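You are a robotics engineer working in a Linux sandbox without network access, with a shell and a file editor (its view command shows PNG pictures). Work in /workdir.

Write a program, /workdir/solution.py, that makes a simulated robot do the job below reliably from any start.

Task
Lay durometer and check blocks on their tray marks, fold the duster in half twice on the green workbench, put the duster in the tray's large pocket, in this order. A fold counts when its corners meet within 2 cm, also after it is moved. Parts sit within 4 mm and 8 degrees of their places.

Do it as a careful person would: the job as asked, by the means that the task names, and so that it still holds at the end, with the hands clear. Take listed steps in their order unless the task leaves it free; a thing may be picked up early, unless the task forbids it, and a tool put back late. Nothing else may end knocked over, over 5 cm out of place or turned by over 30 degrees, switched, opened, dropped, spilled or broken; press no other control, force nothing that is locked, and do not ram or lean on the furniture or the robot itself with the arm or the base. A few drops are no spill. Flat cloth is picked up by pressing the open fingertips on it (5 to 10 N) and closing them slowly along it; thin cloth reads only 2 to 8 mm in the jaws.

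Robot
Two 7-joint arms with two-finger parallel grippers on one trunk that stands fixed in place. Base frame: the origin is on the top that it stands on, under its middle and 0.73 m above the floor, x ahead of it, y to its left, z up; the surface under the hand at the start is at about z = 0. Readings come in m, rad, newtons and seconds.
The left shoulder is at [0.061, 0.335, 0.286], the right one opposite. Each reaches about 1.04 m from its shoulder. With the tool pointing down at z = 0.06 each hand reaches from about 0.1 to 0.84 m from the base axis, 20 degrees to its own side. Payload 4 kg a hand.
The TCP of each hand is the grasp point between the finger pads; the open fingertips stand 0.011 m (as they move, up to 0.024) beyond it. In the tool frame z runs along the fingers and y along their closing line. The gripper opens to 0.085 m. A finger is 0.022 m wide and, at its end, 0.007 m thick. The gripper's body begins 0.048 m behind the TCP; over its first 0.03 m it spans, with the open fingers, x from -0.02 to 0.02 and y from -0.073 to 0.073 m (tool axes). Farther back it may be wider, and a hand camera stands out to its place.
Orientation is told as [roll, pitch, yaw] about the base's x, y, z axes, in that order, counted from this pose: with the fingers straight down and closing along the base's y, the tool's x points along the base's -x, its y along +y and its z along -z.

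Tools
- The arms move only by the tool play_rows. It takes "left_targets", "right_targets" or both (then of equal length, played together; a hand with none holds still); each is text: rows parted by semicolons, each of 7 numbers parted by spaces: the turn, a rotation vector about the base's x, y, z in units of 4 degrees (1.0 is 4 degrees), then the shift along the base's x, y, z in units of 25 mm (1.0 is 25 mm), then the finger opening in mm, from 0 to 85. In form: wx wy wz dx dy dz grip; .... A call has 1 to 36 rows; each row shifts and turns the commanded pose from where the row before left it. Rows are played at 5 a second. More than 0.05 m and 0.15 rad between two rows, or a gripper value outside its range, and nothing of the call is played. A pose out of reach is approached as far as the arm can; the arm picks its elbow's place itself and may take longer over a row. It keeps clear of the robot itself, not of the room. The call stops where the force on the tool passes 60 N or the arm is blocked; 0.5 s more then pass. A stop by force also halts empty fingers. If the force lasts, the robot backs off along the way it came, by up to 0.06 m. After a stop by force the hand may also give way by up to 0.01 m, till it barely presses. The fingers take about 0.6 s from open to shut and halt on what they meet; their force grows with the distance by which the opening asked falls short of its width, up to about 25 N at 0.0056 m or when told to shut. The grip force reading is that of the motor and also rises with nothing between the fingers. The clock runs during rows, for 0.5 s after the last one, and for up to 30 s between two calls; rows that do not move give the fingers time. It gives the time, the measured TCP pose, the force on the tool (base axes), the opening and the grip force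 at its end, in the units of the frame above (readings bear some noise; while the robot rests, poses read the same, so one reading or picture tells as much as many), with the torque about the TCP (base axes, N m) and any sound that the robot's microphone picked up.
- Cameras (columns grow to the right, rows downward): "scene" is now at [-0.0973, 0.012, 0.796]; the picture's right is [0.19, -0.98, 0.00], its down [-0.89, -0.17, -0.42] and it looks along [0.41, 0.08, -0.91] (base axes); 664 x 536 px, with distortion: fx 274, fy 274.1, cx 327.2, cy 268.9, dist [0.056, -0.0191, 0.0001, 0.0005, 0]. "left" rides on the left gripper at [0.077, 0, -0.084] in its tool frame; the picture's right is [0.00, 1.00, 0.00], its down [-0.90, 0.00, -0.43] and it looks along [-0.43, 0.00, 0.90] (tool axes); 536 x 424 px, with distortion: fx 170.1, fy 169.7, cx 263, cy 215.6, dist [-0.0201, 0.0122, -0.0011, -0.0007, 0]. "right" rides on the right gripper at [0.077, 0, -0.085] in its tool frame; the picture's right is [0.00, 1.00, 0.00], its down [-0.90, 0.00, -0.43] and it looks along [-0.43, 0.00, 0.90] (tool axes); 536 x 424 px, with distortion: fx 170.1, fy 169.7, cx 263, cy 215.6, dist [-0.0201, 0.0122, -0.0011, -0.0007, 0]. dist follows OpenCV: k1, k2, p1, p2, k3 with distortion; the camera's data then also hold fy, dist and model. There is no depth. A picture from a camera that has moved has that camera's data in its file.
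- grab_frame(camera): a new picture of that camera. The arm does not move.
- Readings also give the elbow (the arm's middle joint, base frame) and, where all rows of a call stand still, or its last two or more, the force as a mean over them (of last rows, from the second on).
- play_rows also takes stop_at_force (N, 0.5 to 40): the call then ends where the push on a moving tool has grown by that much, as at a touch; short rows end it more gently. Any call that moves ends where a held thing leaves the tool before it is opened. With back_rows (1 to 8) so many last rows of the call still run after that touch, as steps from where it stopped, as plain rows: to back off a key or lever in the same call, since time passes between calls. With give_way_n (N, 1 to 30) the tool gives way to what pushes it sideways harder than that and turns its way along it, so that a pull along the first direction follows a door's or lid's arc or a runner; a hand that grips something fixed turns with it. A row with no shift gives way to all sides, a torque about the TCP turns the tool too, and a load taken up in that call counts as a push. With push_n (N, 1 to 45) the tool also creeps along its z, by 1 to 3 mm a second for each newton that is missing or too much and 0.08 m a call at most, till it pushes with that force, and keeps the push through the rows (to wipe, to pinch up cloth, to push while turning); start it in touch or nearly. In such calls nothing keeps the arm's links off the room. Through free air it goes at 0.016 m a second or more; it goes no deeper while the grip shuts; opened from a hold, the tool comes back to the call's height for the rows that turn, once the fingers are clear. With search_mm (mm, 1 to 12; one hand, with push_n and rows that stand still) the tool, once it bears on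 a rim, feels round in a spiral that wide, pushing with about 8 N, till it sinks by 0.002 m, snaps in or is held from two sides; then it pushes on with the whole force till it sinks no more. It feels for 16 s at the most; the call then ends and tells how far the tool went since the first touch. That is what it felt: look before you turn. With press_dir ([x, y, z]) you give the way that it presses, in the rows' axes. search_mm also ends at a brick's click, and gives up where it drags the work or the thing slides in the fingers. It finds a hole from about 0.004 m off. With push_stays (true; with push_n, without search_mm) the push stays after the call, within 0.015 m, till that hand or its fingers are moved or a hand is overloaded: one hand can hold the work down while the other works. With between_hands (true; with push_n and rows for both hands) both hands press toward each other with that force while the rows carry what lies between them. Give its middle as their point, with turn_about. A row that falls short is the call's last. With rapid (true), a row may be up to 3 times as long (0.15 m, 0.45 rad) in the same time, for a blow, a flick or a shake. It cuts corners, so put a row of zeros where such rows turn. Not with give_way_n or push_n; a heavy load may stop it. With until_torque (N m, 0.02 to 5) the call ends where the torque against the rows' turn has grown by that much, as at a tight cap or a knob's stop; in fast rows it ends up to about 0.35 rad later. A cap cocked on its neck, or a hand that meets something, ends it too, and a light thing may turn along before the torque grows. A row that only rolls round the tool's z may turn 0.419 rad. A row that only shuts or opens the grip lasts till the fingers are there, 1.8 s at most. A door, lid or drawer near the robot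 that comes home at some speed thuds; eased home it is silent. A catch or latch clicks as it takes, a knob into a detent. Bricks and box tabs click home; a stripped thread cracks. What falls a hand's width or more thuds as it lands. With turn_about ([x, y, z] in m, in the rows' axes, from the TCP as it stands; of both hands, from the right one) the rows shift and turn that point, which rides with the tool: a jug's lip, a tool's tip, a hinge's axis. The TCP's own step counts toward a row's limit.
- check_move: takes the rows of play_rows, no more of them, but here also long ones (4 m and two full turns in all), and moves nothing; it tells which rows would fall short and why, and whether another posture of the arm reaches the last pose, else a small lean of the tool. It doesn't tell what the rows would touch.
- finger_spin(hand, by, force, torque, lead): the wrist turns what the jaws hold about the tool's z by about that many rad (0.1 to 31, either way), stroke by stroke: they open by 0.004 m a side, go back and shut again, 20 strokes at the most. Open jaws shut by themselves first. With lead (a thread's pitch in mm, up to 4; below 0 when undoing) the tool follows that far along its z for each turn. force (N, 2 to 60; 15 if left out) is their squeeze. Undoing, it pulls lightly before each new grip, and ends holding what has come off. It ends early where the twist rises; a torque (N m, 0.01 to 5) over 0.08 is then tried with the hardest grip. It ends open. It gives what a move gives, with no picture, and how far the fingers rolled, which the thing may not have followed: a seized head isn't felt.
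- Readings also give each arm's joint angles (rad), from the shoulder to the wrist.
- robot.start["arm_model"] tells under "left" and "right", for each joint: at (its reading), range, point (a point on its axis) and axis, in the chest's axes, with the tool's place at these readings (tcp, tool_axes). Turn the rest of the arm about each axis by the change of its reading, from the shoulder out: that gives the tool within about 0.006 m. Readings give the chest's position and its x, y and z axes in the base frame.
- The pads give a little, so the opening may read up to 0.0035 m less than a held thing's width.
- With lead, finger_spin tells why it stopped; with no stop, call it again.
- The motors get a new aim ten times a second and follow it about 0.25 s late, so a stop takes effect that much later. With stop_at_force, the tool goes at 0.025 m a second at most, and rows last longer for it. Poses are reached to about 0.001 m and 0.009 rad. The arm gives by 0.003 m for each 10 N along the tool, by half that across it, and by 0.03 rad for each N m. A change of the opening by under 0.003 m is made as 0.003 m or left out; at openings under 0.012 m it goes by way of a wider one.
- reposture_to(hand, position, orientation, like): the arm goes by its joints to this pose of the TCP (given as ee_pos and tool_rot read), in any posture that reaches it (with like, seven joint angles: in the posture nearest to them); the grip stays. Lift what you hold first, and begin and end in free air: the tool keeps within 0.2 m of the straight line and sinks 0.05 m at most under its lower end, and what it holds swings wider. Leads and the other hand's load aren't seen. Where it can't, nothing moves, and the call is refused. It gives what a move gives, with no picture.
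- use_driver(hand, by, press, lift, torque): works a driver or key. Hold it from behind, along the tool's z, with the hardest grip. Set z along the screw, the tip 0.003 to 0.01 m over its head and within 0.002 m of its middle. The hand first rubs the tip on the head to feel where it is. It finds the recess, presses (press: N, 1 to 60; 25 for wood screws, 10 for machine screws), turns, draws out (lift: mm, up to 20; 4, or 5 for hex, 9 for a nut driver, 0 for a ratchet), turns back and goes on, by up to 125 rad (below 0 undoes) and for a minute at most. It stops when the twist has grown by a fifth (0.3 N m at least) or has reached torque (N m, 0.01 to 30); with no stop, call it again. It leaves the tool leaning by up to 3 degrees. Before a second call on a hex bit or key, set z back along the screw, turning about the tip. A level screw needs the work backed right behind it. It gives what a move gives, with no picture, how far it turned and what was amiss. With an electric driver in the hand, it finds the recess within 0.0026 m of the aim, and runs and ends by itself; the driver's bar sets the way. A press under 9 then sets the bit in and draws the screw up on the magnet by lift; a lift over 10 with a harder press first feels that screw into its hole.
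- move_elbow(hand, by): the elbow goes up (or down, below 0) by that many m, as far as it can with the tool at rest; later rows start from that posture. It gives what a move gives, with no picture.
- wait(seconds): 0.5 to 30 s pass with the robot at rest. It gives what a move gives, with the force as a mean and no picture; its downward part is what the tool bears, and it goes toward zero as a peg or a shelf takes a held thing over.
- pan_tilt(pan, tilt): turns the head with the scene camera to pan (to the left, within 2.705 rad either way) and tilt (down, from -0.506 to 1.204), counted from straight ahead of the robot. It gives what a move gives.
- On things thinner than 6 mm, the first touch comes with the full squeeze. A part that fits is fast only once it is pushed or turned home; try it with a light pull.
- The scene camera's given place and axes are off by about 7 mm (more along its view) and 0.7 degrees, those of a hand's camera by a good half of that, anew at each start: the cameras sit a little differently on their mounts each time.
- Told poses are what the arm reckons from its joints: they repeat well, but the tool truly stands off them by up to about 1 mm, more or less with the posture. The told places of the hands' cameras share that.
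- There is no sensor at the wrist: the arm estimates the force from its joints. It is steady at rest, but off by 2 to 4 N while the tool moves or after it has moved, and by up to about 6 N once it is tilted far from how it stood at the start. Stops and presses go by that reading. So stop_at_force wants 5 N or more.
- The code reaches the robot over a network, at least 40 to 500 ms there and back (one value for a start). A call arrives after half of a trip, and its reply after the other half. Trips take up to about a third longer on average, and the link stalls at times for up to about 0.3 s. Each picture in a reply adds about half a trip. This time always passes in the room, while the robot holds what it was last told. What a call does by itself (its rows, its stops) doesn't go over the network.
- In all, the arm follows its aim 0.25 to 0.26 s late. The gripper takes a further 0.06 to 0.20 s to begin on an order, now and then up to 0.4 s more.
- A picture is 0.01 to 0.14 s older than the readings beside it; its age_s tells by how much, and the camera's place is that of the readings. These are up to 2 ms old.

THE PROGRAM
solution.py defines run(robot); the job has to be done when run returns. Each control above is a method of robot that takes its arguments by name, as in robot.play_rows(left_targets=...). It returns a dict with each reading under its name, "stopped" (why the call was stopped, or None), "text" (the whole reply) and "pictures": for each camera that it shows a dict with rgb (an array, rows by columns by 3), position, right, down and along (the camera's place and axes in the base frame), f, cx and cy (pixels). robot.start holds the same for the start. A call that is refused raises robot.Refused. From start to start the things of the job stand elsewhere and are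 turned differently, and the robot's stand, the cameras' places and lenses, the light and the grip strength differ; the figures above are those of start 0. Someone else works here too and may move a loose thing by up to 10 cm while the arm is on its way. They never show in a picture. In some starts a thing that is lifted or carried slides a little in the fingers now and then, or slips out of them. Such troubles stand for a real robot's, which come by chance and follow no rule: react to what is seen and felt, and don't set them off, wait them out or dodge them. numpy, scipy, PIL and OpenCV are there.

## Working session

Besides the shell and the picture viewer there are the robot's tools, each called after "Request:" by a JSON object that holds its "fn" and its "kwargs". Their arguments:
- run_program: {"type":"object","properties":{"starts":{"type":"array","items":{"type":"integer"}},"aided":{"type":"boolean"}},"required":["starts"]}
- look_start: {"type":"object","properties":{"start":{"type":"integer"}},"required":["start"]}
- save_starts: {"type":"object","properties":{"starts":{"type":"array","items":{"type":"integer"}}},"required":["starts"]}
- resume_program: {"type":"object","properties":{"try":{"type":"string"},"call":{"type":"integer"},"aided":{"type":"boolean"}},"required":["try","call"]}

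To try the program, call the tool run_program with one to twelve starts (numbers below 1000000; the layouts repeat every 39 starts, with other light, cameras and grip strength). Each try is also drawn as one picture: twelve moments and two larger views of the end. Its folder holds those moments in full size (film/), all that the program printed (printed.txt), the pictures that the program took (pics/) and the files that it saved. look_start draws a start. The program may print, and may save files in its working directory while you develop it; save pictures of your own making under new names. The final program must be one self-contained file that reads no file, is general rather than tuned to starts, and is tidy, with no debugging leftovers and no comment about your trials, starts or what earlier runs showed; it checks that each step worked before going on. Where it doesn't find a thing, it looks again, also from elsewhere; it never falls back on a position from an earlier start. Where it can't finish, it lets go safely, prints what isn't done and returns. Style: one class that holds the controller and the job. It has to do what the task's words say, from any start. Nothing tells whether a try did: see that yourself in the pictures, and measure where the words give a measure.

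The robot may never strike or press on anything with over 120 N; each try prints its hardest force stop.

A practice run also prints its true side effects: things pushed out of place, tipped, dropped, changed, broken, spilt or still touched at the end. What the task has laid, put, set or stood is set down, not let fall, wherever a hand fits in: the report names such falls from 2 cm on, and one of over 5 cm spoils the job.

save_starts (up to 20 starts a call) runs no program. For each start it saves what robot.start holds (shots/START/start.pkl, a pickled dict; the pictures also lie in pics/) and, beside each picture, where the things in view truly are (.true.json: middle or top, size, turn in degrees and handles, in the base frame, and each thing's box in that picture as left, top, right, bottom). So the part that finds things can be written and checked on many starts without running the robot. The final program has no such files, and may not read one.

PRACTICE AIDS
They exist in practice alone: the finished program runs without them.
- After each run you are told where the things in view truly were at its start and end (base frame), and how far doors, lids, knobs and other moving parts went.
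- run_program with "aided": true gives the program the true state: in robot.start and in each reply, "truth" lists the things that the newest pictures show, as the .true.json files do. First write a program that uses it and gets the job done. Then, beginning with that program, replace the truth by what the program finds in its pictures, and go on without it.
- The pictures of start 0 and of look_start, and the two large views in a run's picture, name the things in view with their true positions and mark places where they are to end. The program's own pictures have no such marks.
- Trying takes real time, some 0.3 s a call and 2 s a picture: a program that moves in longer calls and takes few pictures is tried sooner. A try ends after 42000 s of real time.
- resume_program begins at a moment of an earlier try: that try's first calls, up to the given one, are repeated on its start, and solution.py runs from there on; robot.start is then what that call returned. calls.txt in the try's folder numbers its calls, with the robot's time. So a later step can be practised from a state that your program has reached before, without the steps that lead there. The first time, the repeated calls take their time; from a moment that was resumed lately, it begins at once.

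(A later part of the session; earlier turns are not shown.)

```bash
cd /workdir; ls; ls dev src; wc -l src/*; cat src/a_head.py src/c_motion.py
```

```text
dev
pics
runs
shots
solution.py
src
start0
v
dev:
base.py
cl.py
cl.sh
crop.py
ds.py
e1.py
e10.py
e11.py
e12.py
e2.py
e3.py
e4.py
e5.py
e6.py
e7.py
e8.py
e9.py
enh.py
fing.py
geo.py
hooks.py
jaw.py
lib.py
lv.py
lz.py
mk.sh
mock.py
mont.py
p1.py
src_041
src_042
src_043
src_044
t.py
t2.py
t_br.py
t_edge.py
t_h2.py
t_heap.py
t_lab.py
t_over.py
t_pocket.py
t_sheet.py
t_size.py
trace.py
u1.py
u2.py
view.py
x1.py
x2.py
x3.py
x4.py
x5.py
zoom.py

src:
a_head.py
c_motion.py
d_vision.py
e_parts.py
f_cloth.py
g_unfold.py
h_fold.py
  285 src/a_head.py
  159 src/c_motion.py
  264 src/d_vision.py
  294 src/e_parts.py
  163 src/f_cloth.py
  133 src/g_unfold.py
   86 src/h_fold.py
 1384 total
import math
from collections import namedtuple

import cv2
import numpy as np
from scipy.optimize import least_squares
from scipy.spatial.transform import Rotation

PI = math.pi
HANDS = ("left", "right")
DOWN = np.diag([-1.0, 1.0, -1.0])
UP = np.array([0.0, 0.0, 1.0])
LEVEL = np.zeros(2)

# The robot
SHOULDER = {"left": np.array([0.061, 0.335, 0.286]), "right": np.array([0.061, -0.335, 0.286])}
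POSTS = np.array([[0.0, 0.0], [0.061, 0.335], [0.061, -0.335]])
UPPER_ARM, FOREARM, TOOL = 0.421, 0.314, 0.31
FINGERTIP = np.array([0.011, 0.007])
CAMERA_OFFSET = 0.077
CRUISE, CARRY = 0.11, 0.042
PARKING = {"left": np.array([0.42, 0.44, 0.22]), "right": np.array([0.33, -0.60, 0.22])}

# The parts. Their own x runs along the label or from the dial to the foot; the jaws close across it.
Shape = namedtuple("Shape", "height width grip_along grip_height radius")
BLOCK = Shape(0.020, 0.030, 0.0, 0.0095, 0.022)
SHAPES = {"durometer": Shape(0.024, 0.026, 0.011, 0.004, 0.057), "yellow": BLOCK, "red": BLOCK, "blue": BLOCK}
BLOCKS = ("yellow", "red", "blue")
DIAL_RADIUS, DIAL_OFFSET = 0.023, 0.0265

# The tray. Its x runs along the row of marks and its y from the marks to the pocket.
TRAY_HALF = np.array([0.125, 0.155])
POCKET_FLOOR, RECESS_FLOOR, RIM = 0.008, 0.011, 0.03
MARKS = {"durometer": (-0.055, -0.107), "yellow": (0.020, -0.107), "red": (0.0585, -0.107), "blue": (0.097, -0.107)}
POCKET, POCKET_HALF = np.array([0.0, 0.043]), np.array([0.117, 0.104])

# The duster. It is held by a pleat, which the jaws gather from an opening (mm): NIP at a corner,
# where the outer finger covers FOOT of the tip, and PLEAT along a fold.
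SIDE = 0.33
NIP, PLEAT, FOOT = 52.0, 59.0, 0.004
HANG_TURN, WIPE, RELEASE = 0.25, 0.003, 0.025

# Ranges of hue, saturation and value in pictures balanced so that the bench has BENCH_RGB.
BENCH_RGB = np.array([0.53, 0.59, 0.43])
COLOURS = {
    "green": ((62, 115), (0.13, 0.50), (0.20, 2.0)),
    "orange": ((17, 37), (0.62, 1.0), (0.12, 2.0)),
    "yellow": ((40, 60), (0.55, 1.0), (0.22, 2.0)),
    "red": ((-15, 18), (0.50, 1.0), (0.12, 2.0)),
    "blue": ((190, 240), (0.25, 1.0), (0.10, 2.0)),
    "teal": ((124, 190), (0.15, 1.0), (0.10, 0.6)),
    "white": ((-60, 300), (0.0, 0.33), (0.55, 2.0)),
    "dark": ((-60, 300), (0.0, 1.0), (0.0, 0.40)),
}

View = namedtuple("View", "rgb place axes lens")
Plan = namedtuple("Plan", "grid rgb hsv seen step")
Place = namedtuple("Place", "point angle base")
Grasp = namedtuple("Grasp", "hand yaw pitch final")
Hold = namedtuple("Hold", "hand name pitch offset turn")
Corner = namedtuple("Corner", "tip inward angle blunt")
Pinch = namedtuple("Pinch", "anchor outward yaw opening")
Sheet = namedtuple("Sheet", "edge middle half angle corners")


def wrap(angle, period=2 * PI):
    return (angle + period / 2) % period - period / 2


def unit(vector):
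    vector = np.asarray(vector, float)
    return vector / max(np.linalg.norm(vector), 1e-9)


def distance(a, b):
    return np.linalg.norm(np.asarray(a)[..., :2] - np.asarray(b)[..., :2], axis=-1)


def heading(vector):
    return math.atan2(vector[1], vector[0])


def towards(angle):
    return np.array([math.cos(angle), math.sin(angle)])


def normal(vector):
    return np.array([-vector[1], vector[0]])


def frame(angle):
    """Rows: the two level axes of something that is turned by this angle."""
    return np.array([towards(angle), normal(towards(angle))])


def at(point, z):
    return np.array([point[0], point[1], z])


def outside(points, corners):
    """About how far the points lie outside the convex hull of the corners; below 0 inside."""
    corners = np.asarray(corners)
    hull = corners[cv2.convexHull(corners.astype(np.float32), returnPoints=False)[:, 0]]
    sides = np.roll(hull, -1, axis=0) - hull
    normals = np.stack([sides[:, 1], -sides[:, 0]], 1) / np.maximum(np.linalg.norm(sides, axis=1), 1e-9)[:, None]
    return (np.asarray(points)[..., :2] @ normals.T - (hull * normals).sum(1)).max(-1)


def rectangle(centre, half, angle):
    return centre + (np.array([[1, 1], [-1, 1], [-1, -1], [1, -1]]) * half) @ frame(angle)


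def tip_depth(opening):
    """How far the fingertips stand beyond the TCP at this opening (mm)."""
    return 0.024 - 0.013 * (opening / 85.0) ** 2.3


def attitude(yaw, tilt):
    """Tool axes for a turn about the vertical followed by a lean (a level rotation vector)."""
    return (Rotation.from_rotvec([tilt[0], tilt[1], 0]) * Rotation.from_rotvec([0, 0, yaw])).as_matrix() @ DOWN


def way(position=None, yaw=None, grip=None, tilt=None):
    """A waypoint. What is left out stays as it is; the lean is then the least that reaches."""
    return position, yaw, grip, tilt


def project(view, points):
    """The pixels at which points of the base frame appear."""
    local = (points - view.place) @ view.axes.T
    depth = np.maximum(local[..., 2], 1e-3)
    x, y = np.clip(local[..., 0] / depth, -2.5, 2.5), np.clip(local[..., 1] / depth, -2.5, 2.5)
    fx, fy, cx, cy, k1, k2, p1, p2, k3 = view.lens
    r2 = x * x + y * y
    radial = 1 + r2 * (k1 + r2 * (k2 + r2 * k3))
    pixels = np.stack([fx * (x * radial + 2 * p1 * x * y + p2 * (r2 + 2 * x * x)) + cx,
                       fy * (y * radial + 2 * p2 * x * y + p1 * (r2 + 2 * y * y)) + cy], -1)
    return np.where((r2 < 3.6)[..., None], pixels, -1.0)


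def along_ray(view, points, z_from, z_to):
    """Where the lines of sight through points at one height pass another height."""
    return view.place[:2] + (points - view.place[:2]) * (view.place[2] - z_to) / (view.place[2] - z_from)


def plan_view(view, centre, half, z, step):
    """The picture redrawn as a map of the level plane at height z."""
    half = np.broadcast_to(half, 2)
    xs, ys = (centre[k] + np.arange(-half[k], half[k], step) for k in (0, 1))
    grid = np.stack(np.meshgrid(xs, ys, indexing="ij"), -1)
    pixels = project(view, np.dstack([grid, np.full(grid.shape[:2], z)])).astype(np.float32)
    rgb = cv2.remap(view.rgb, pixels, None, cv2.INTER_LINEAR)
    hsv = cv2.cvtColor(rgb, cv2.COLOR_RGB2HSV)
    hsv[..., 0] = (hsv[..., 0] + 60) % 360 - 60
    seen = ((pixels > 1) & (pixels < np.array(view.rgb.shape[1::-1]) - 2)).all(-1)
    return Plan(grid, rgb, hsv, seen, step)


def coloured(plan, *colours):
    mask = np.zeros_like(plan.seen)
    for colour in colours:
        low, high = np.array(COLOURS[colour]).T
        mask |= ((plan.hsv >= low) & (plan.hsv <= high)).all(-1)
    return mask & plan.seen


def grown(plan, mask, by):
    """The mask widened by a length, or narrowed if that is below 0."""
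    size = 2 * max(1, round(abs(by) / plan.step)) + 1
    kernel = cv2.getStructuringElement(cv2.MORPH_ELLIPSE, (size, size))
    return (cv2.dilate if by > 0 else cv2.erode)(mask.astype(np.uint8), kernel) > 0


def opened(plan, mask, by):
    return grown(plan, grown(plan, mask, -by), by)


def closed(plan, mask, by):
    return grown(plan, grown(plan, mask, by), -by)


def patches(plan, mask, least, most=np.inf):
    """The connected patches of a mask whose area lies between the limits, holes filled, largest first."""
    contours = cv2.findContours(mask.astype(np.uint8), cv2.RETR_EXTERNAL, cv2.CHAIN_APPROX_NONE)[0]
    areas = [(cv2.contourArea(contour) + len(contour) / 2) * plan.step ** 2 for contour in contours]
    return [cv2.drawContours(np.zeros(mask.shape, np.uint8), contours, int(k), 1, -1) > 0
            for k in np.argsort(areas)[::-1] if least <= areas[k] <= most]


def contour(plan, patch):
    """The points along the patch's edge, in order."""
    longest = max(cv2.findContours(patch.astype(np.uint8), cv2.RETR_EXTERNAL, cv2.CHAIN_APPROX_NONE)[0], key=len)
    return plan.grid[longest[:, 0, 1], longest[:, 0, 0]]


def rim(plan, patch):
    return patch & ~grown(plan, patch, -plan.step)


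def share_around(plan, patch, mask, near=0.003, far=0.010):
    """Which share of the patch's surroundings the mask covers."""
    return mask[grown(plan, patch, far) & ~grown(plan, patch, near)].mean()


def main_axis(points, weights=None):
    return np.linalg.eigh(np.cov(points.T, aweights=weights))[1][:, 1]


def share(edge):
    """Which share of the spread duster's area an outline encloses."""
    return cv2.contourArea(edge.astype(np.float32)) / SIDE ** 2


def sheet_of(edge):
    """The rectangle that fits an outline best. Its corners run from far left by near left to far right."""
    middle, sides, degrees = cv2.minAreaRect(edge.astype(np.float32))
    quarters = round(degrees / 90)
    fit = least_squares(lambda x: outside(edge, rectangle(x[:2], x[2:4], x[4])),
                        [*middle, *np.roll(sides, quarters) / 2, math.radians(degrees - 90 * quarters)],
                        x_scale=[1, 1, 1, 1, 6], loss="cauchy", f_scale=0.002).x
    middle, half, angle = fit[:2], fit[2:4], fit[4]
    return Sheet(edge, middle, half, angle, [Corner(tip, towards(angle + (2 * k - 3) * PI / 4), PI / 2, distance(edge, tip).min())
                                             for k, tip in enumerate(rectangle(middle, half, angle))])


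def corner_of(edge, guess, inward, reach=0.06):
    """The corner of an outline near the guess, with the angle of its flanks and how far the tip falls short of their crossing."""
    near = np.flatnonzero(distance(edge, guess) < reach)
    if len(near) == 0:
        return None
    for _ in range(3):
        index = near[(edge[near] @ inward).argmin()]
        flanks = []
        for sense in (1, -1):
            run = np.roll(edge, -index, axis=0)[::sense]
            lengths = np.maximum.accumulate(distance(run, edge[index]))
            flank = run[(lengths > 0.022) & (lengths < 0.075)]
            if len(flank) < 5:
                return None
            axis = main_axis(flank)
            flanks.append((flank.mean(0), axis * np.sign(axis @ (flank.mean(0) - edge[index]))))
        (first, along_first), (second, along_second) = flanks
        inward = unit(along_first + along_second)
    tip = edge[near[edge[near] @ inward < edge[index] @ inward + 0.002]].mean(0)
    tip += inward * ((edge[index] - tip) @ inward)
    crossing = first + along_first * np.linalg.lstsq(np.array([along_first, -along_second]).T, second - first, rcond=None)[0][0]
    return Corner(tip, inward, math.acos(np.clip(along_first @ along_second, -1, 1)), distance(tip, crossing))


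def sharp_corners(edge):
    """The square and pointed corners of an outline."""
    polygon = cv2.approxPolyDP(edge.astype(np.float32), 0.006, True)[:, 0]
    corners = []
    for before, point, after in zip(np.roll(polygon, 1, axis=0), polygon, np.roll(polygon, -1, axis=0)):
        inward = unit(unit(before - point) + unit(after - point))
        corner = corner_of(edge, point, inward, 0.02) if inward @ (edge.mean(0) - point) > 0 else None
        if corner and is_sharp(corner, 2.0) and all(distance(corner.tip, other.tip) > 0.03 for other in corners):
            corners.append(corner)
    return corners


def is_sharp(corner, slack=1.0):
    return abs(corner.angle - PI / 2) < 0.2 * slack and corner.blunt < 0.007 * slack


def straight_sides(edge):
    """Pairs of corners with a straight edge between them, of which one is pointed, and that edge's length."""
    steps, sides = np.arange(0.01, SIDE, 0.01), []
    for corner in sharp_corners(edge):
        for sense in (1, -1):
            flank = towards(heading(corner.inward) + sense * corner.angle / 2)
            for reach in (0.14, 0.22):
                flank = unit(edge[distance(edge, corner.tip + reach * flank).argmin()] - corner.tip)
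            gaps = distance((corner.tip + steps[:, None] * flank)[:, None], edge).min(1)
            length = steps[np.argmax(np.append(gaps[:-1] > 0.012, True))]
            inward, end = towards(heading(flank) - sense * 3 * PI / 4), corner.tip + SIDE * flank
            tip = edge[distance(edge, end).argmin()]
            sides.append((corner, Corner(tip, inward, PI / 2, distance(tip, end)), length))
    return sides


class Setback(Exception):
    """A step did not work out as it should."""


class Job:
    def __init__(self, robot):
        self.robot = robot
        self.state = dict(robot.start)
        self.grip = {hand: min(85.0, 1000 * robot.start[hand + "_width"]) for hand in HANDS}
        self.aim = {}
        self.mounts = {camera: np.zeros(6) for camera in robot.start["pictures"]}
        self.gains = {camera: self.balance(camera, picture) for camera, picture in robot.start["pictures"].items()}
        self.calibrated = set()
        self.bench = self.far_edge = self.tray = self.heap = self.sight = self.hold = None
        self.places, self.finger_side = {}, {}

    # ------------------------------------------------------------------ arms

    def position(self, hand):
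        return np.array(self.state[hand + "_ee_pos"])

    def width(self, hand):
        return self.state[hand + "_width"]

    def azimuth(self, hand, point):
        return heading(np.asarray(point)[:2] - SHOULDER[hand][:2])

    def radius(self, hand, point):
        return distance(point, SHOULDER[hand])

    def pose(self, hand):
        """Position, yaw and lean. The yaw is unwrapped so that it follows the last joint."""
        turn = Rotation.from_euler("xyz", self.state[hand + "_tool_rot"]).as_matrix()
        tilt = unit(np.cross(UP, turn[:, 2])) * math.acos(min(1.0, turn[2, 2]))
        yaw = heading((Rotation.from_rotvec(-tilt).as_matrix() @ turn)[:, 0])
        position = self.position(hand)
        azimuth = self.azimuth(hand, position)
        forearm = heading(position + TOOL * turn[:, 2] - self.state[hand + "_elbow"])
        roll = self.state[hand + "_joint angles"][6]
        guess = PI + azimuth + wrap(forearm - azimuth) + (-roll if hand == "left" else roll)
        return np.array([*position, guess + wrap(yaw - guess), tilt[0], tilt[1]])

    def easy_yaw(self, hand, point):
        """The yaw at which the last joint is in the middle of its range."""
        return self.azimuth(hand, point) + PI + (-0.35 if hand == "left" else 0.35)

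    def yaw_for(self, hand, point, yaw, period=PI):
        """Of the equivalent yaws, one well within the wrist's range and near the present one."""
        easy, now = self.easy_yaw(hand, point), self.pose(hand)[3]
        choices = [yaw + k * period for k in range(-8, 9)]
        return min(choices, key=lambda y: abs(y - now) + 20 * max(0.0, abs(y - easy) - 2.15))

    def strain(self, hand, position, tilt):
        """How far the wrist is outside the range that the arm reaches with ease, 0 inside."""
        along = attitude(0.0, tilt)[:, 2]
        wrist = np.asarray(position) - TOOL * along - SHOULDER[hand]
        level, span = math.hypot(wrist[0], wrist[1]), np.linalg.norm(wrist)
        bend = (span ** 2 + FOREARM ** 2 - UPPER_ARM ** 2) / (2 * span * FOREARM)
        slope = math.atan2(wrist[2], level) - math.acos(np.clip(bend, -1, 1))
        forearm = at(unit(wrist[:2]) * math.cos(slope), math.sin(slope))
        kink = math.acos(np.clip(forearm @ along, -1, 1))
        return max(0.0, 0.262 - span, span - 0.70, 0.2 * (kink - 1.85))

    def lean(self, hand, position, axis=None):
        """The least lean about the given level axis (else away from the shoulder) that reaches."""
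        if axis is None:
            axis = -normal(towards(self.azimuth(hand, position)))
        tilts = [sign * angle * axis for angle in np.arange(0, 1.0, 0.02) for sign in (1, -1)]
        strains = []
        for tilt in tilts:
            strains.append(self.strain(hand, position[:3], tilt))
            if strains[-1] == 0:
                break
        return tilts[int(np.argmin(strains))]

    def move(self, paths, step=0.045, turn=0.135, hold=0, pressing=False, **options):
        """Takes the hands through their waypoints together. True if they came to the last ones.

        A hand that presses on something lags its aim, so its rows count from that aim.
        """
        paths = {hand: path if isinstance(path, list) else [path] for hand, path in paths.items()}
        aim = {hand: self.aim[hand] if pressing else self.pose(hand) for hand in paths}
        rows = {hand: [] for hand in paths}
        for k in range(max(len(path) for path in paths.values())):
            goals, count = {}, 1
            for hand, path in paths.items():
                goal = aim[hand].copy()
                if k < len(path):
                    position, yaw, grip, tilt = path[k]
                    goal[:3] = goal[:3] if position is None else position
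                    goal[3] = goal[3] if yaw is None else yaw
                    if tilt is not None or position is not None:
                        goal[4:] = self.lean(hand, goal) if tilt is None else tilt
                    self.grip[hand] = self.grip[hand] if grip is None else grip
                goals[hand], change = goal, goal - aim[hand]
                length = step[k] if isinstance(step, list) else step
                count = max(count, math.ceil(np.linalg.norm(change[:3]) / length),
                            math.ceil(np.linalg.norm(change[3:]) / turn))
            for hand, goal in goals.items():
                poses = np.linspace(aim[hand], goal, count + 1)
                for a, b in zip(poses, poses[1:]):
                    spin = Rotation.from_matrix(attitude(b[3], b[4:]) @ attitude(a[3], a[4:]).T).as_rotvec()
                    rows[hand].append([*np.degrees(spin) / 4, *(b[:3] - a[:3]) / 0.025, self.grip[hand]])
                aim[hand] = goal
        for hand in rows:
            rows[hand] += [[0] * 6 + [self.grip[hand]]] * hold
        self.aim.update(aim)
        return self.play(rows, **options) and all(self.arrived(hand) for hand in paths)

    def play(self, rows, **options):
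        for first in range(0, len(next(iter(rows.values()))), 36):
            targets = {hand + "_targets": ";".join(" ".join("%.4f" % v for v in row) for row in part[first:first + 36])
                       for hand, part in rows.items()}
            self.state.update(self.robot.play_rows(**targets, **options))
            if self.state["stopped"]:
                return False
        return True

    def arrived(self, hand):
        miss = self.pose(hand) - self.aim[hand]
        return np.linalg.norm(miss[:3]) < 0.008 and np.abs(miss[3:]).max() < 0.06

    def line(self, hand, start, goal, yaw_from, yaw_to):
        """Positions and yaws along a straight line, on which the last joint turns evenly."""
        points = np.linspace(start, goal, math.ceil(distance(start, goal) / 0.09) + 2)[:, :3]
        twists = np.linspace(yaw_from - self.easy_yaw(hand, start), yaw_to - self.easy_yaw(hand, goal), len(points))
        return [(point, self.easy_yaw(hand, point) + twist) for point, twist in zip(points, twists)][1:]

    def travel(self, goals):
        """Takes empty hands to their waypoints, above everything that lies on the bench."""
        paths = {}
        for hand, (position, yaw, grip, tilt) in goals.items():
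            now = self.pose(hand)
            floor = CRUISE if distance(now, position) > 0.12 else min(CRUISE, position[2])
            start, end = at(now, max(now[2], floor)), at(position, max(position[2], floor))
            stations = self.line(hand, start, end, now[3], now[3] if yaw is None else yaw)[:-1]
            paths[hand] = [way(start, tilt=now[4:])] * int(start[2] > now[2] + 0.035)
            paths[hand] += [way(point, turn, grip) for point, turn in stations] + [way(position, yaw, grip, tilt)]
        arrived = not paths or self.move(paths, step=0.049, turn=0.145, hold=1)
        for hand in paths:
            if self.position(hand)[2] > 0.2:
                self.raise_elbow(hand)
        return arrived

    def raise_elbow(self, hand):
        """Restores the usual posture, elbow above the line to the hand, if the arm has drifted from it."""
        joints, position = self.state[hand + "_joint angles"], self.position(hand)
        if joints[1] < 0.05 or abs(joints[2]) > 1.1:
            azimuth = self.azimuth(hand, position)
            roll = (self.pose(hand)[3] - PI - azimuth) * (-1 if hand == "left" else 1)
            try:
                self.state.update(self.robot.reposture_to(hand=hand, position=position.tolist(), orientation=self.state[hand + "_tool_rot"],
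                                                          like=[-azimuth, 0.4, 0.0, joints[3], 0.0, 1.0, roll]))
            except self.robot.Refused as refusal:
                print("the %s arm keeps its posture: %s" % (hand, refusal))

    def twist(self, hand):
        return self.pose(hand)[3] - self.easy_yaw(hand, self.position(hand))

    def parking(self, *hands):
        """Waypoints out of the way, for those of the hands that are not there yet."""
        return {hand: way(PARKING[hand], self.easy_yaw(hand, PARKING[hand]) + np.clip(self.twist(hand), -1.5, 1.5))
                for hand in hands if np.linalg.norm(self.position(hand) - PARKING[hand]) > 0.02}
```

```bash
cd /workdir; cat src/d_vision.py
```

```text
    # --------------------------------------------------------------- cameras

    def view(self, camera, picture, gain=1.0):
        """A picture with its camera's pose, corrected by what is known of the mount."""
        axes = Rotation.from_matrix([picture["right"], picture["down"], picture["along"]])
        mount = self.mounts[camera]
        lens = [picture["f"], picture.get("fy", picture["f"]), picture["cx"], picture["cy"], *picture.get("dist", [0] * 5)]
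        return View((picture["rgb"] * (gain / 255)).astype(np.float32), picture["position"] + axes.inv().apply(mount[:3]),
                    (Rotation.from_rotvec(mount[3:]) * axes).as_matrix(), lens)

    def look(self, camera):
        return self.view(camera, self.robot.grab_frame(camera=camera)["pictures"][camera], self.gains[camera])

    def balance(self, camera, picture):
        """The gains that give the bench its standard colour in this camera."""
        plan = plan_view(self.view(camera, picture), (0.3, 0.0), (0.2, 0.4), 0.0, 0.005)
        red, green, blue = np.moveaxis(plan.rgb, -1, 0)
        return BENCH_RGB / np.median(plan.rgb[(green > 0.93 * red) & (green > 1.12 * blue) & (green > 0.2)], axis=0)

    def viewpoint(self, hand, point, z, yaw=None, ahead=CAMERA_OFFSET):
        """A waypoint at height z from which the point lies so far beside the tool's axis, on the camera's side."""
        now, axis, options = self.pose(hand)[3], -normal(towards(self.azimuth(hand, point))), []
        for turn in self.easy_yaw(hand, point) + np.linspace(-2.2, 2.2, 15) if yaw is None else [yaw]:
            for lean in sorted(np.arange(-0.7, 0.71, 0.1), key=abs):
                axes = attitude(turn, lean * axis)
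                beside = at(point, 0.0) - ahead * axes[:, 0]
                position = beside + axes[:, 2] * (z - beside[2]) / axes[2, 2]
                strain = self.strain(hand, position, lean * axis)
                options.append((100 * strain + abs(lean) + 0.1 * abs(turn - now), way(position, turn, None, lean * axis)))
                if strain == 0:
                    break
        return min(options, key=lambda option: option[0])[1]

    def look_at(self, hand, point, z, yaw=None, ahead=CAMERA_OFFSET):
        """Takes a picture of the point with one hand, while the other makes room."""
        other = HANDS[hand == "left"]
        self.travel({hand: self.viewpoint(hand, point, z, yaw, ahead), **self.parking(other)})
        return self.look(hand)

    def calibrate(self, hand, point, z):
        """Finds how the hand's camera sits on its mount, from labels at height z seen from several sides."""
        easy, sightings = self.easy_yaw(hand, point), []
        stations = [(-1.9, 0.02, 0.10), (-0.9, 0.11, 0.08), (0.0, 0.02, 0.14), (0.9, 0.077, 0.08), (1.9, 0.05, 0.10)]
        for turn, ahead, height in stations[::1 if self.pose(hand)[3] < easy else -1]:
            view = self.look_at(hand, point, height, easy + turn, ahead)
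            for colour in BLOCKS:
                label = self.label(view, colour, point, z, 0.055)
                if label is not None:
                    sightings.append((colour, view, view.axes @ (at(label, z) - view.place)))

        def misses(mount):
            hits = {}
            for colour, view, ray in sightings:
                place = view.place + view.axes.T @ mount[:3]
                ray = view.axes.T @ Rotation.from_rotvec(mount[3:]).inv().apply(ray)
                hits.setdefault(colour, []).append(place[:2] + ray[:2] * (z - place[2]) / ray[2])
            return np.concatenate([(hit - np.mean(hit, axis=0)).ravel() for hit in hits.values()])

        if len(sightings) >= 4:
            doubt = np.array([0.003] * 3 + [0.005] * 3)
            fit = least_squares(lambda x: np.append(misses(x * doubt) / 0.0003, x), np.zeros(6), loss="soft_l1", f_scale=2)
            if np.median(np.abs(misses(fit.x * doubt))) < 0.0005:
                self.mounts[hand] += fit.x * doubt
                self.calibrated.add(hand)

    # ------------------------------------------------ finding parts and marks

    def lettered(self, view, colour, near, z, reach):
        """The nearest patch of a colour that bears white lettering: its map, its outline and its ink."""
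        plan = plan_view(view, near, reach + 0.03, z, 0.001)
        found = patches(plan, closed(plan, opened(plan, coloured(plan, colour), 0.001), 0.005), 0.0003, 0.003)
        for patch in sorted(found, key=lambda patch: distance(plan.grid[patch].mean(0), near)):
            middle = plan.grid[patch].mean(0)
            fine = plan_view(view, middle, 0.04, z, 0.0004)
            body = coloured(fine, colour) & (outside(fine.grid, plan.grid[patch]) < 0.003)
            body = opened(fine, body, 0.0005)
            if distance(middle, near) > reach or body.sum() < 1000:
                continue
            depth = -outside(fine.grid, fine.grid[rim(fine, body)])
            ground = np.median(fine.rgb[body], axis=0)
            pale = fine.rgb[..., ground.argmin()] / (fine.rgb[..., ground.argmax()] + 0.03)
            pale = (pale - np.median(pale[body])) * (depth > 0.0015)
            peak = np.percentile(pale[depth > 0.0015], 96)
            if peak > 0.18:
                return fine, rim(fine, depth > 0) & grown(fine, body, 0.001), np.clip(pale - 0.5 * peak, 0, peak / 2)
        return None

    def lettering(self, plan, ink):
        """The middle of a line of lettering and the line's direction."""
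        points, weights = plan.grid[ink > 0], ink[ink > 0]
        inside = np.ones(len(points), bool)
        for _ in range(3):
            middle, axis = np.average(points[inside], axis=0, weights=weights[inside]), main_axis(points[inside], weights[inside])
            inside = (np.abs((points - middle) @ frame(heading(axis)).T) < (0.016, 0.007)).all(1)
        return middle, heading(axis)

    def label(self, view, colour, near, z, reach):
        found = self.lettered(view, colour, near, z, reach)
        return self.lettering(found[0], found[2])[0] if found else None

    def square(self, view, colour, near, base, height, reach):
        """The place of a check block, or with no height of its mark, from its outline and lettering."""
        top = base + height
        found = self.lettered(view, colour, near, top, reach)
        if found is None:
            return None
        plan, outline, ink = found
        edge = plan.grid[outline]

        def misses(x):
            corners = rectangle(x[:2], BLOCK.width / 2, x[2])
            return np.append(outside(edge, np.vstack([corners, along_ray(view, corners, base, top)])) - x[3], 3 * x[3])

        middle, angle = self.lettering(plan, ink)
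        fit = least_squares(misses, [*middle, angle, 0.0], x_scale=[1, 1, 50, 1], loss="cauchy", f_scale=0.0004)
        point, angle = fit.x[:2], fit.x[2]
        if np.median(np.abs(fit.fun)) > 0.001 or distance(point, middle) > 0.005:
            return None
        # In a label such as "40 A" the space lies just past the middle.
        along, across = np.moveaxis((plan.grid - point) @ frame(angle).T, -1, 0)
        before, after = (ink[(np.abs(along - place) < 0.0015) & (np.abs(across) < 0.007)].sum() for place in (-0.0023, 0.0023))
        return Place(point, angle if before > after else wrap(angle + PI), base)

    def disc(self, view, centre, z):
        """The middle of a pale disc of the dial's size about here, if there is one."""
        spokes = np.array([towards(angle) for angle in np.linspace(0, 2 * PI, 90, endpoint=False)])
        radii = DIAL_RADIUS + np.arange(-0.003, 0.003, 0.0001)
        for _ in range(2):
            points = centre + spokes[:, None] * radii[:, None]
            pixels = project(view, np.dstack([points, np.full(points.shape[:2], z)])).astype(np.float32)
            pale = cv2.remap(view.rgb, pixels, None, cv2.INTER_CUBIC).min(-1)
            edge = points[np.arange(len(spokes)), 5 + (pale[:, :-10] - pale[:, 10:]).argmax(1)]
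            fit = least_squares(lambda x: distance(edge, x) - x[2], [*centre, DIAL_RADIUS], loss="cauchy", f_scale=0.0002)
            centre = fit.x[:2]
        return centre if np.mean(np.abs(fit.fun) < 0.0005) > 0.55 else None

    def durometer(self, view, near, base, reach):
        """The durometer's place, from its dial and its neck."""
        top = base + SHAPES["durometer"].height
        plan = plan_view(view, near, reach + 0.08, top, 0.001)
        radii = np.hypot(*np.mgrid[-28:29, -28:29]) * plan.step
        face, ring = (radii < DIAL_RADIUS - 0.001) * 1.0, (np.abs(radii - DIAL_RADIUS - 0.003) < 0.002) * 1.0
        dial_like = cv2.filter2D(plan.rgb.min(-1), -1, face / face.sum() - ring / ring.sum())
        dial_like[distance(plan.grid, near) > reach + DIAL_OFFSET] = 0
        for _ in range(6):
            guess = plan.grid.reshape(-1, 2)[dial_like.argmax()]
            dial = self.disc(view, guess, top)
            axis = None if dial is None else self.neck(view, dial, base)
            if axis is not None:
                return Place(dial + DIAL_OFFSET * axis, heading(axis), base)
            dial_like[distance(plan.grid, guess) < 0.015] = 0
        return None

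    def neck(self, view, dial, base):
        """The direction in which a teal neck leaves the dial. Its side shows too, so it is mapped at half its height."""
        plan = plan_view(view, dial, 0.07, base + 0.013, 0.001)
        ring = (np.abs(distance(plan.grid, dial) - 0.048) < 0.016) & plan.seen
        red, green, blue = plan.rgb[ring].T
        teal = np.clip((2 * green + blue - 3 * red) / (green + 0.1), -0.2, 0.4) - 0.4 * coloured(plan, "blue")[ring]
        axes, contrasts = np.array([towards(angle) for angle in np.arange(0, 2 * PI, 0.04)]), []
        for axis in axes:
            along, across = ((plan.grid[ring] - dial) @ np.array([axis, normal(axis)]).T).T
            bands = [teal[(np.abs(along - 0.046) < 0.011) & (np.abs(across - place) < half)]
                     for place, half in ((0.0, 0.013), (-0.021, 0.005), (0.021, 0.005))]
            means = [band.sum() / max(len(band), 1) for band in bands]
            contrasts.append(means[0] - max(means[1:]) if means[0] > 0.03 else 0.0)
        best = np.argmax(contrasts)
        weights = np.clip(np.array(contrasts) - 0.6 * contrasts[best], 0, None) * (axes @ axes[best] > 0.9)
        return unit(weights @ axes) if contrasts[best] > 0.07 else None

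    def keyhole(self, view, near, reach):
        """The place of the durometer's mark, from the disc and neck of its pale outline."""
        plan = plan_view(view, near, reach + 0.06, RECESS_FLOOR, 0.0007)
        for patch in patches(plan, coloured(plan, "white"), 0.0018, 0.004):
            depth = cv2.distanceTransform(patch.astype(np.uint8), cv2.DIST_L2, 5) * plan.step
            if abs(depth.max() - DIAL_RADIUS) > 0.003 or share_around(plan, patch, coloured(plan, "dark")) < 0.6:
                continue
            disc = self.disc(view, plan.grid.reshape(-1, 2)[depth.argmax()], RECESS_FLOOR)
            neck = [] if disc is None else plan.grid[patch & (np.abs(distance(plan.grid, disc) - 0.036) < 0.008)]
            if len(neck) > 300:
                axis = unit(neck.mean(0) - disc)
                return Place(disc + DIAL_OFFSET * axis, heading(axis), RECESS_FLOOR)
        return None

    def part(self, view, name, near, base=0.0, reach=0.12):
        if name == "durometer":
            return self.durometer(view, near, base, reach)
        return self.square(view, name, near, base, BLOCK.height, reach)

    def mark(self, view, name, near, reach=0.12):
        if name == "durometer":
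            return self.keyhole(view, near, reach)
        return self.square(view, name, near, RECESS_FLOOR, 0.0, reach)

    # ------------------------------------------------------------- overview

    def overview(self, view, z=0.01):
        return plan_view(view, (0.3, 0.0), (0.5, 0.85), z, 0.003)

    def bench_top(self, plan):
        red, green, blue = np.moveaxis(cv2.blur(plan.rgb, (3, 3)), -1, 0)
        return grown(plan, (green - red > 0.036) & (green - blue > 0.1) & (green > 0.42), -0.009)

    def find_bench(self, view):
        plan = self.overview(view, 0.0)
        points = plan.grid[np.any(patches(plan, self.bench_top(plan), 0.015), axis=0)]
        self.bench = rectangle((points.min(0) + points.max(0)) / 2, np.ptp(points, axis=0) / 2 + 0.012, 0.0)

    def find_far_edge(self, views):
        """How far ahead the bench ends, which the hands' cameras see better than the head's."""
        ends = []
        for view in views:
            plan = plan_view(view, (self.bench[:, 0].max(), self.bench[:, 1].mean()), (0.1, 0.45), 0.0, 0.003)
            for patch in patches(plan, self.bench_top(plan), 0.002):
                ends += list(np.where(patch, plan.grid[..., 0], 0).max(0)[patch.any(0)])
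        self.far_edge = np.median(ends) if ends else self.bench[:, 0].max() - 0.02

    def find_heap(self, view):
        """The outline of the duster, wherever it lies on the bench outside the tray."""
        plan = self.overview(view)
        cloth = coloured(plan, "orange") & (outside(plan.grid, self.bench) < 0.02)
        if self.tray:
            cloth &= outside(plan.grid, self.tray_outline()) > 0.015
        found = patches(plan, opened(plan, cloth, 0.003), 0.005)
        if found:
            self.heap = cv2.convexHull(plan.grid[found[0]].astype(np.float32))[:, 0].astype(float)
        return bool(found)

    def find_tray(self, view):
        """Finds the tray by its three coloured marks, which lie in a row on the dark foam."""
        plan = self.overview(view, RECESS_FLOOR)
        on_bench = outside(plan.grid, self.bench) < 0.02
        spots = [[plan.grid[patch].mean(0) for patch in patches(plan, coloured(plan, colour) & on_bench, 0.00008, 0.002)]
                 for colour in BLOCKS]
        span = distance(MARKS["yellow"], MARKS["blue"])
        rows = [(abs(distance(first, last) - span) + distance((first + last) / 2, middle), middle, last - first)
                for first in spots[0] for middle in spots[1] for last in spots[2]]
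        if not rows or min(row[0] for row in rows) > 0.016:
            return False
        _, middle, axis = min(rows, key=lambda row: row[0])
        self.note_mark("red", Place(middle, heading(axis), RECESS_FLOOR))
        return True

    def note_mark(self, name, mark):
        self.tray = Place(mark.point - MARKS[name] @ frame(mark.angle), mark.angle, 0.0)

    def in_tray(self, point):
        return self.tray.point + point @ frame(self.tray.angle)

    def tray_outline(self):
        return rectangle(self.tray.point, TRAY_HALF, self.tray.angle)

    def candidates(self, view, name):
        """Where the part may lie, the likeliest place first."""
        plan = self.overview(view)
        mask = coloured(plan, name) if name in BLOCKS else coloured(plan, "teal") & ~grown(plan, coloured(plan, "blue"), 0.009)
        mask &= outside(plan.grid, self.bench) < 0.01
        green, found = coloured(plan, "green"), []
        for patch in patches(plan, mask, 0.0001, 0.004):
            point, area = plan.grid[patch].mean(0), patch.sum() * plan.step ** 2
            if distance(point, self.in_tray(MARKS[name])) > 0.025:
                found.append((min(area / 0.0007, 1.0) * (0.15 + share_around(plan, patch, green, 0.006, 0.015)), point))
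        return [point for score, point in sorted(found, key=lambda entry: -entry[0]) if score > 0.08]
```

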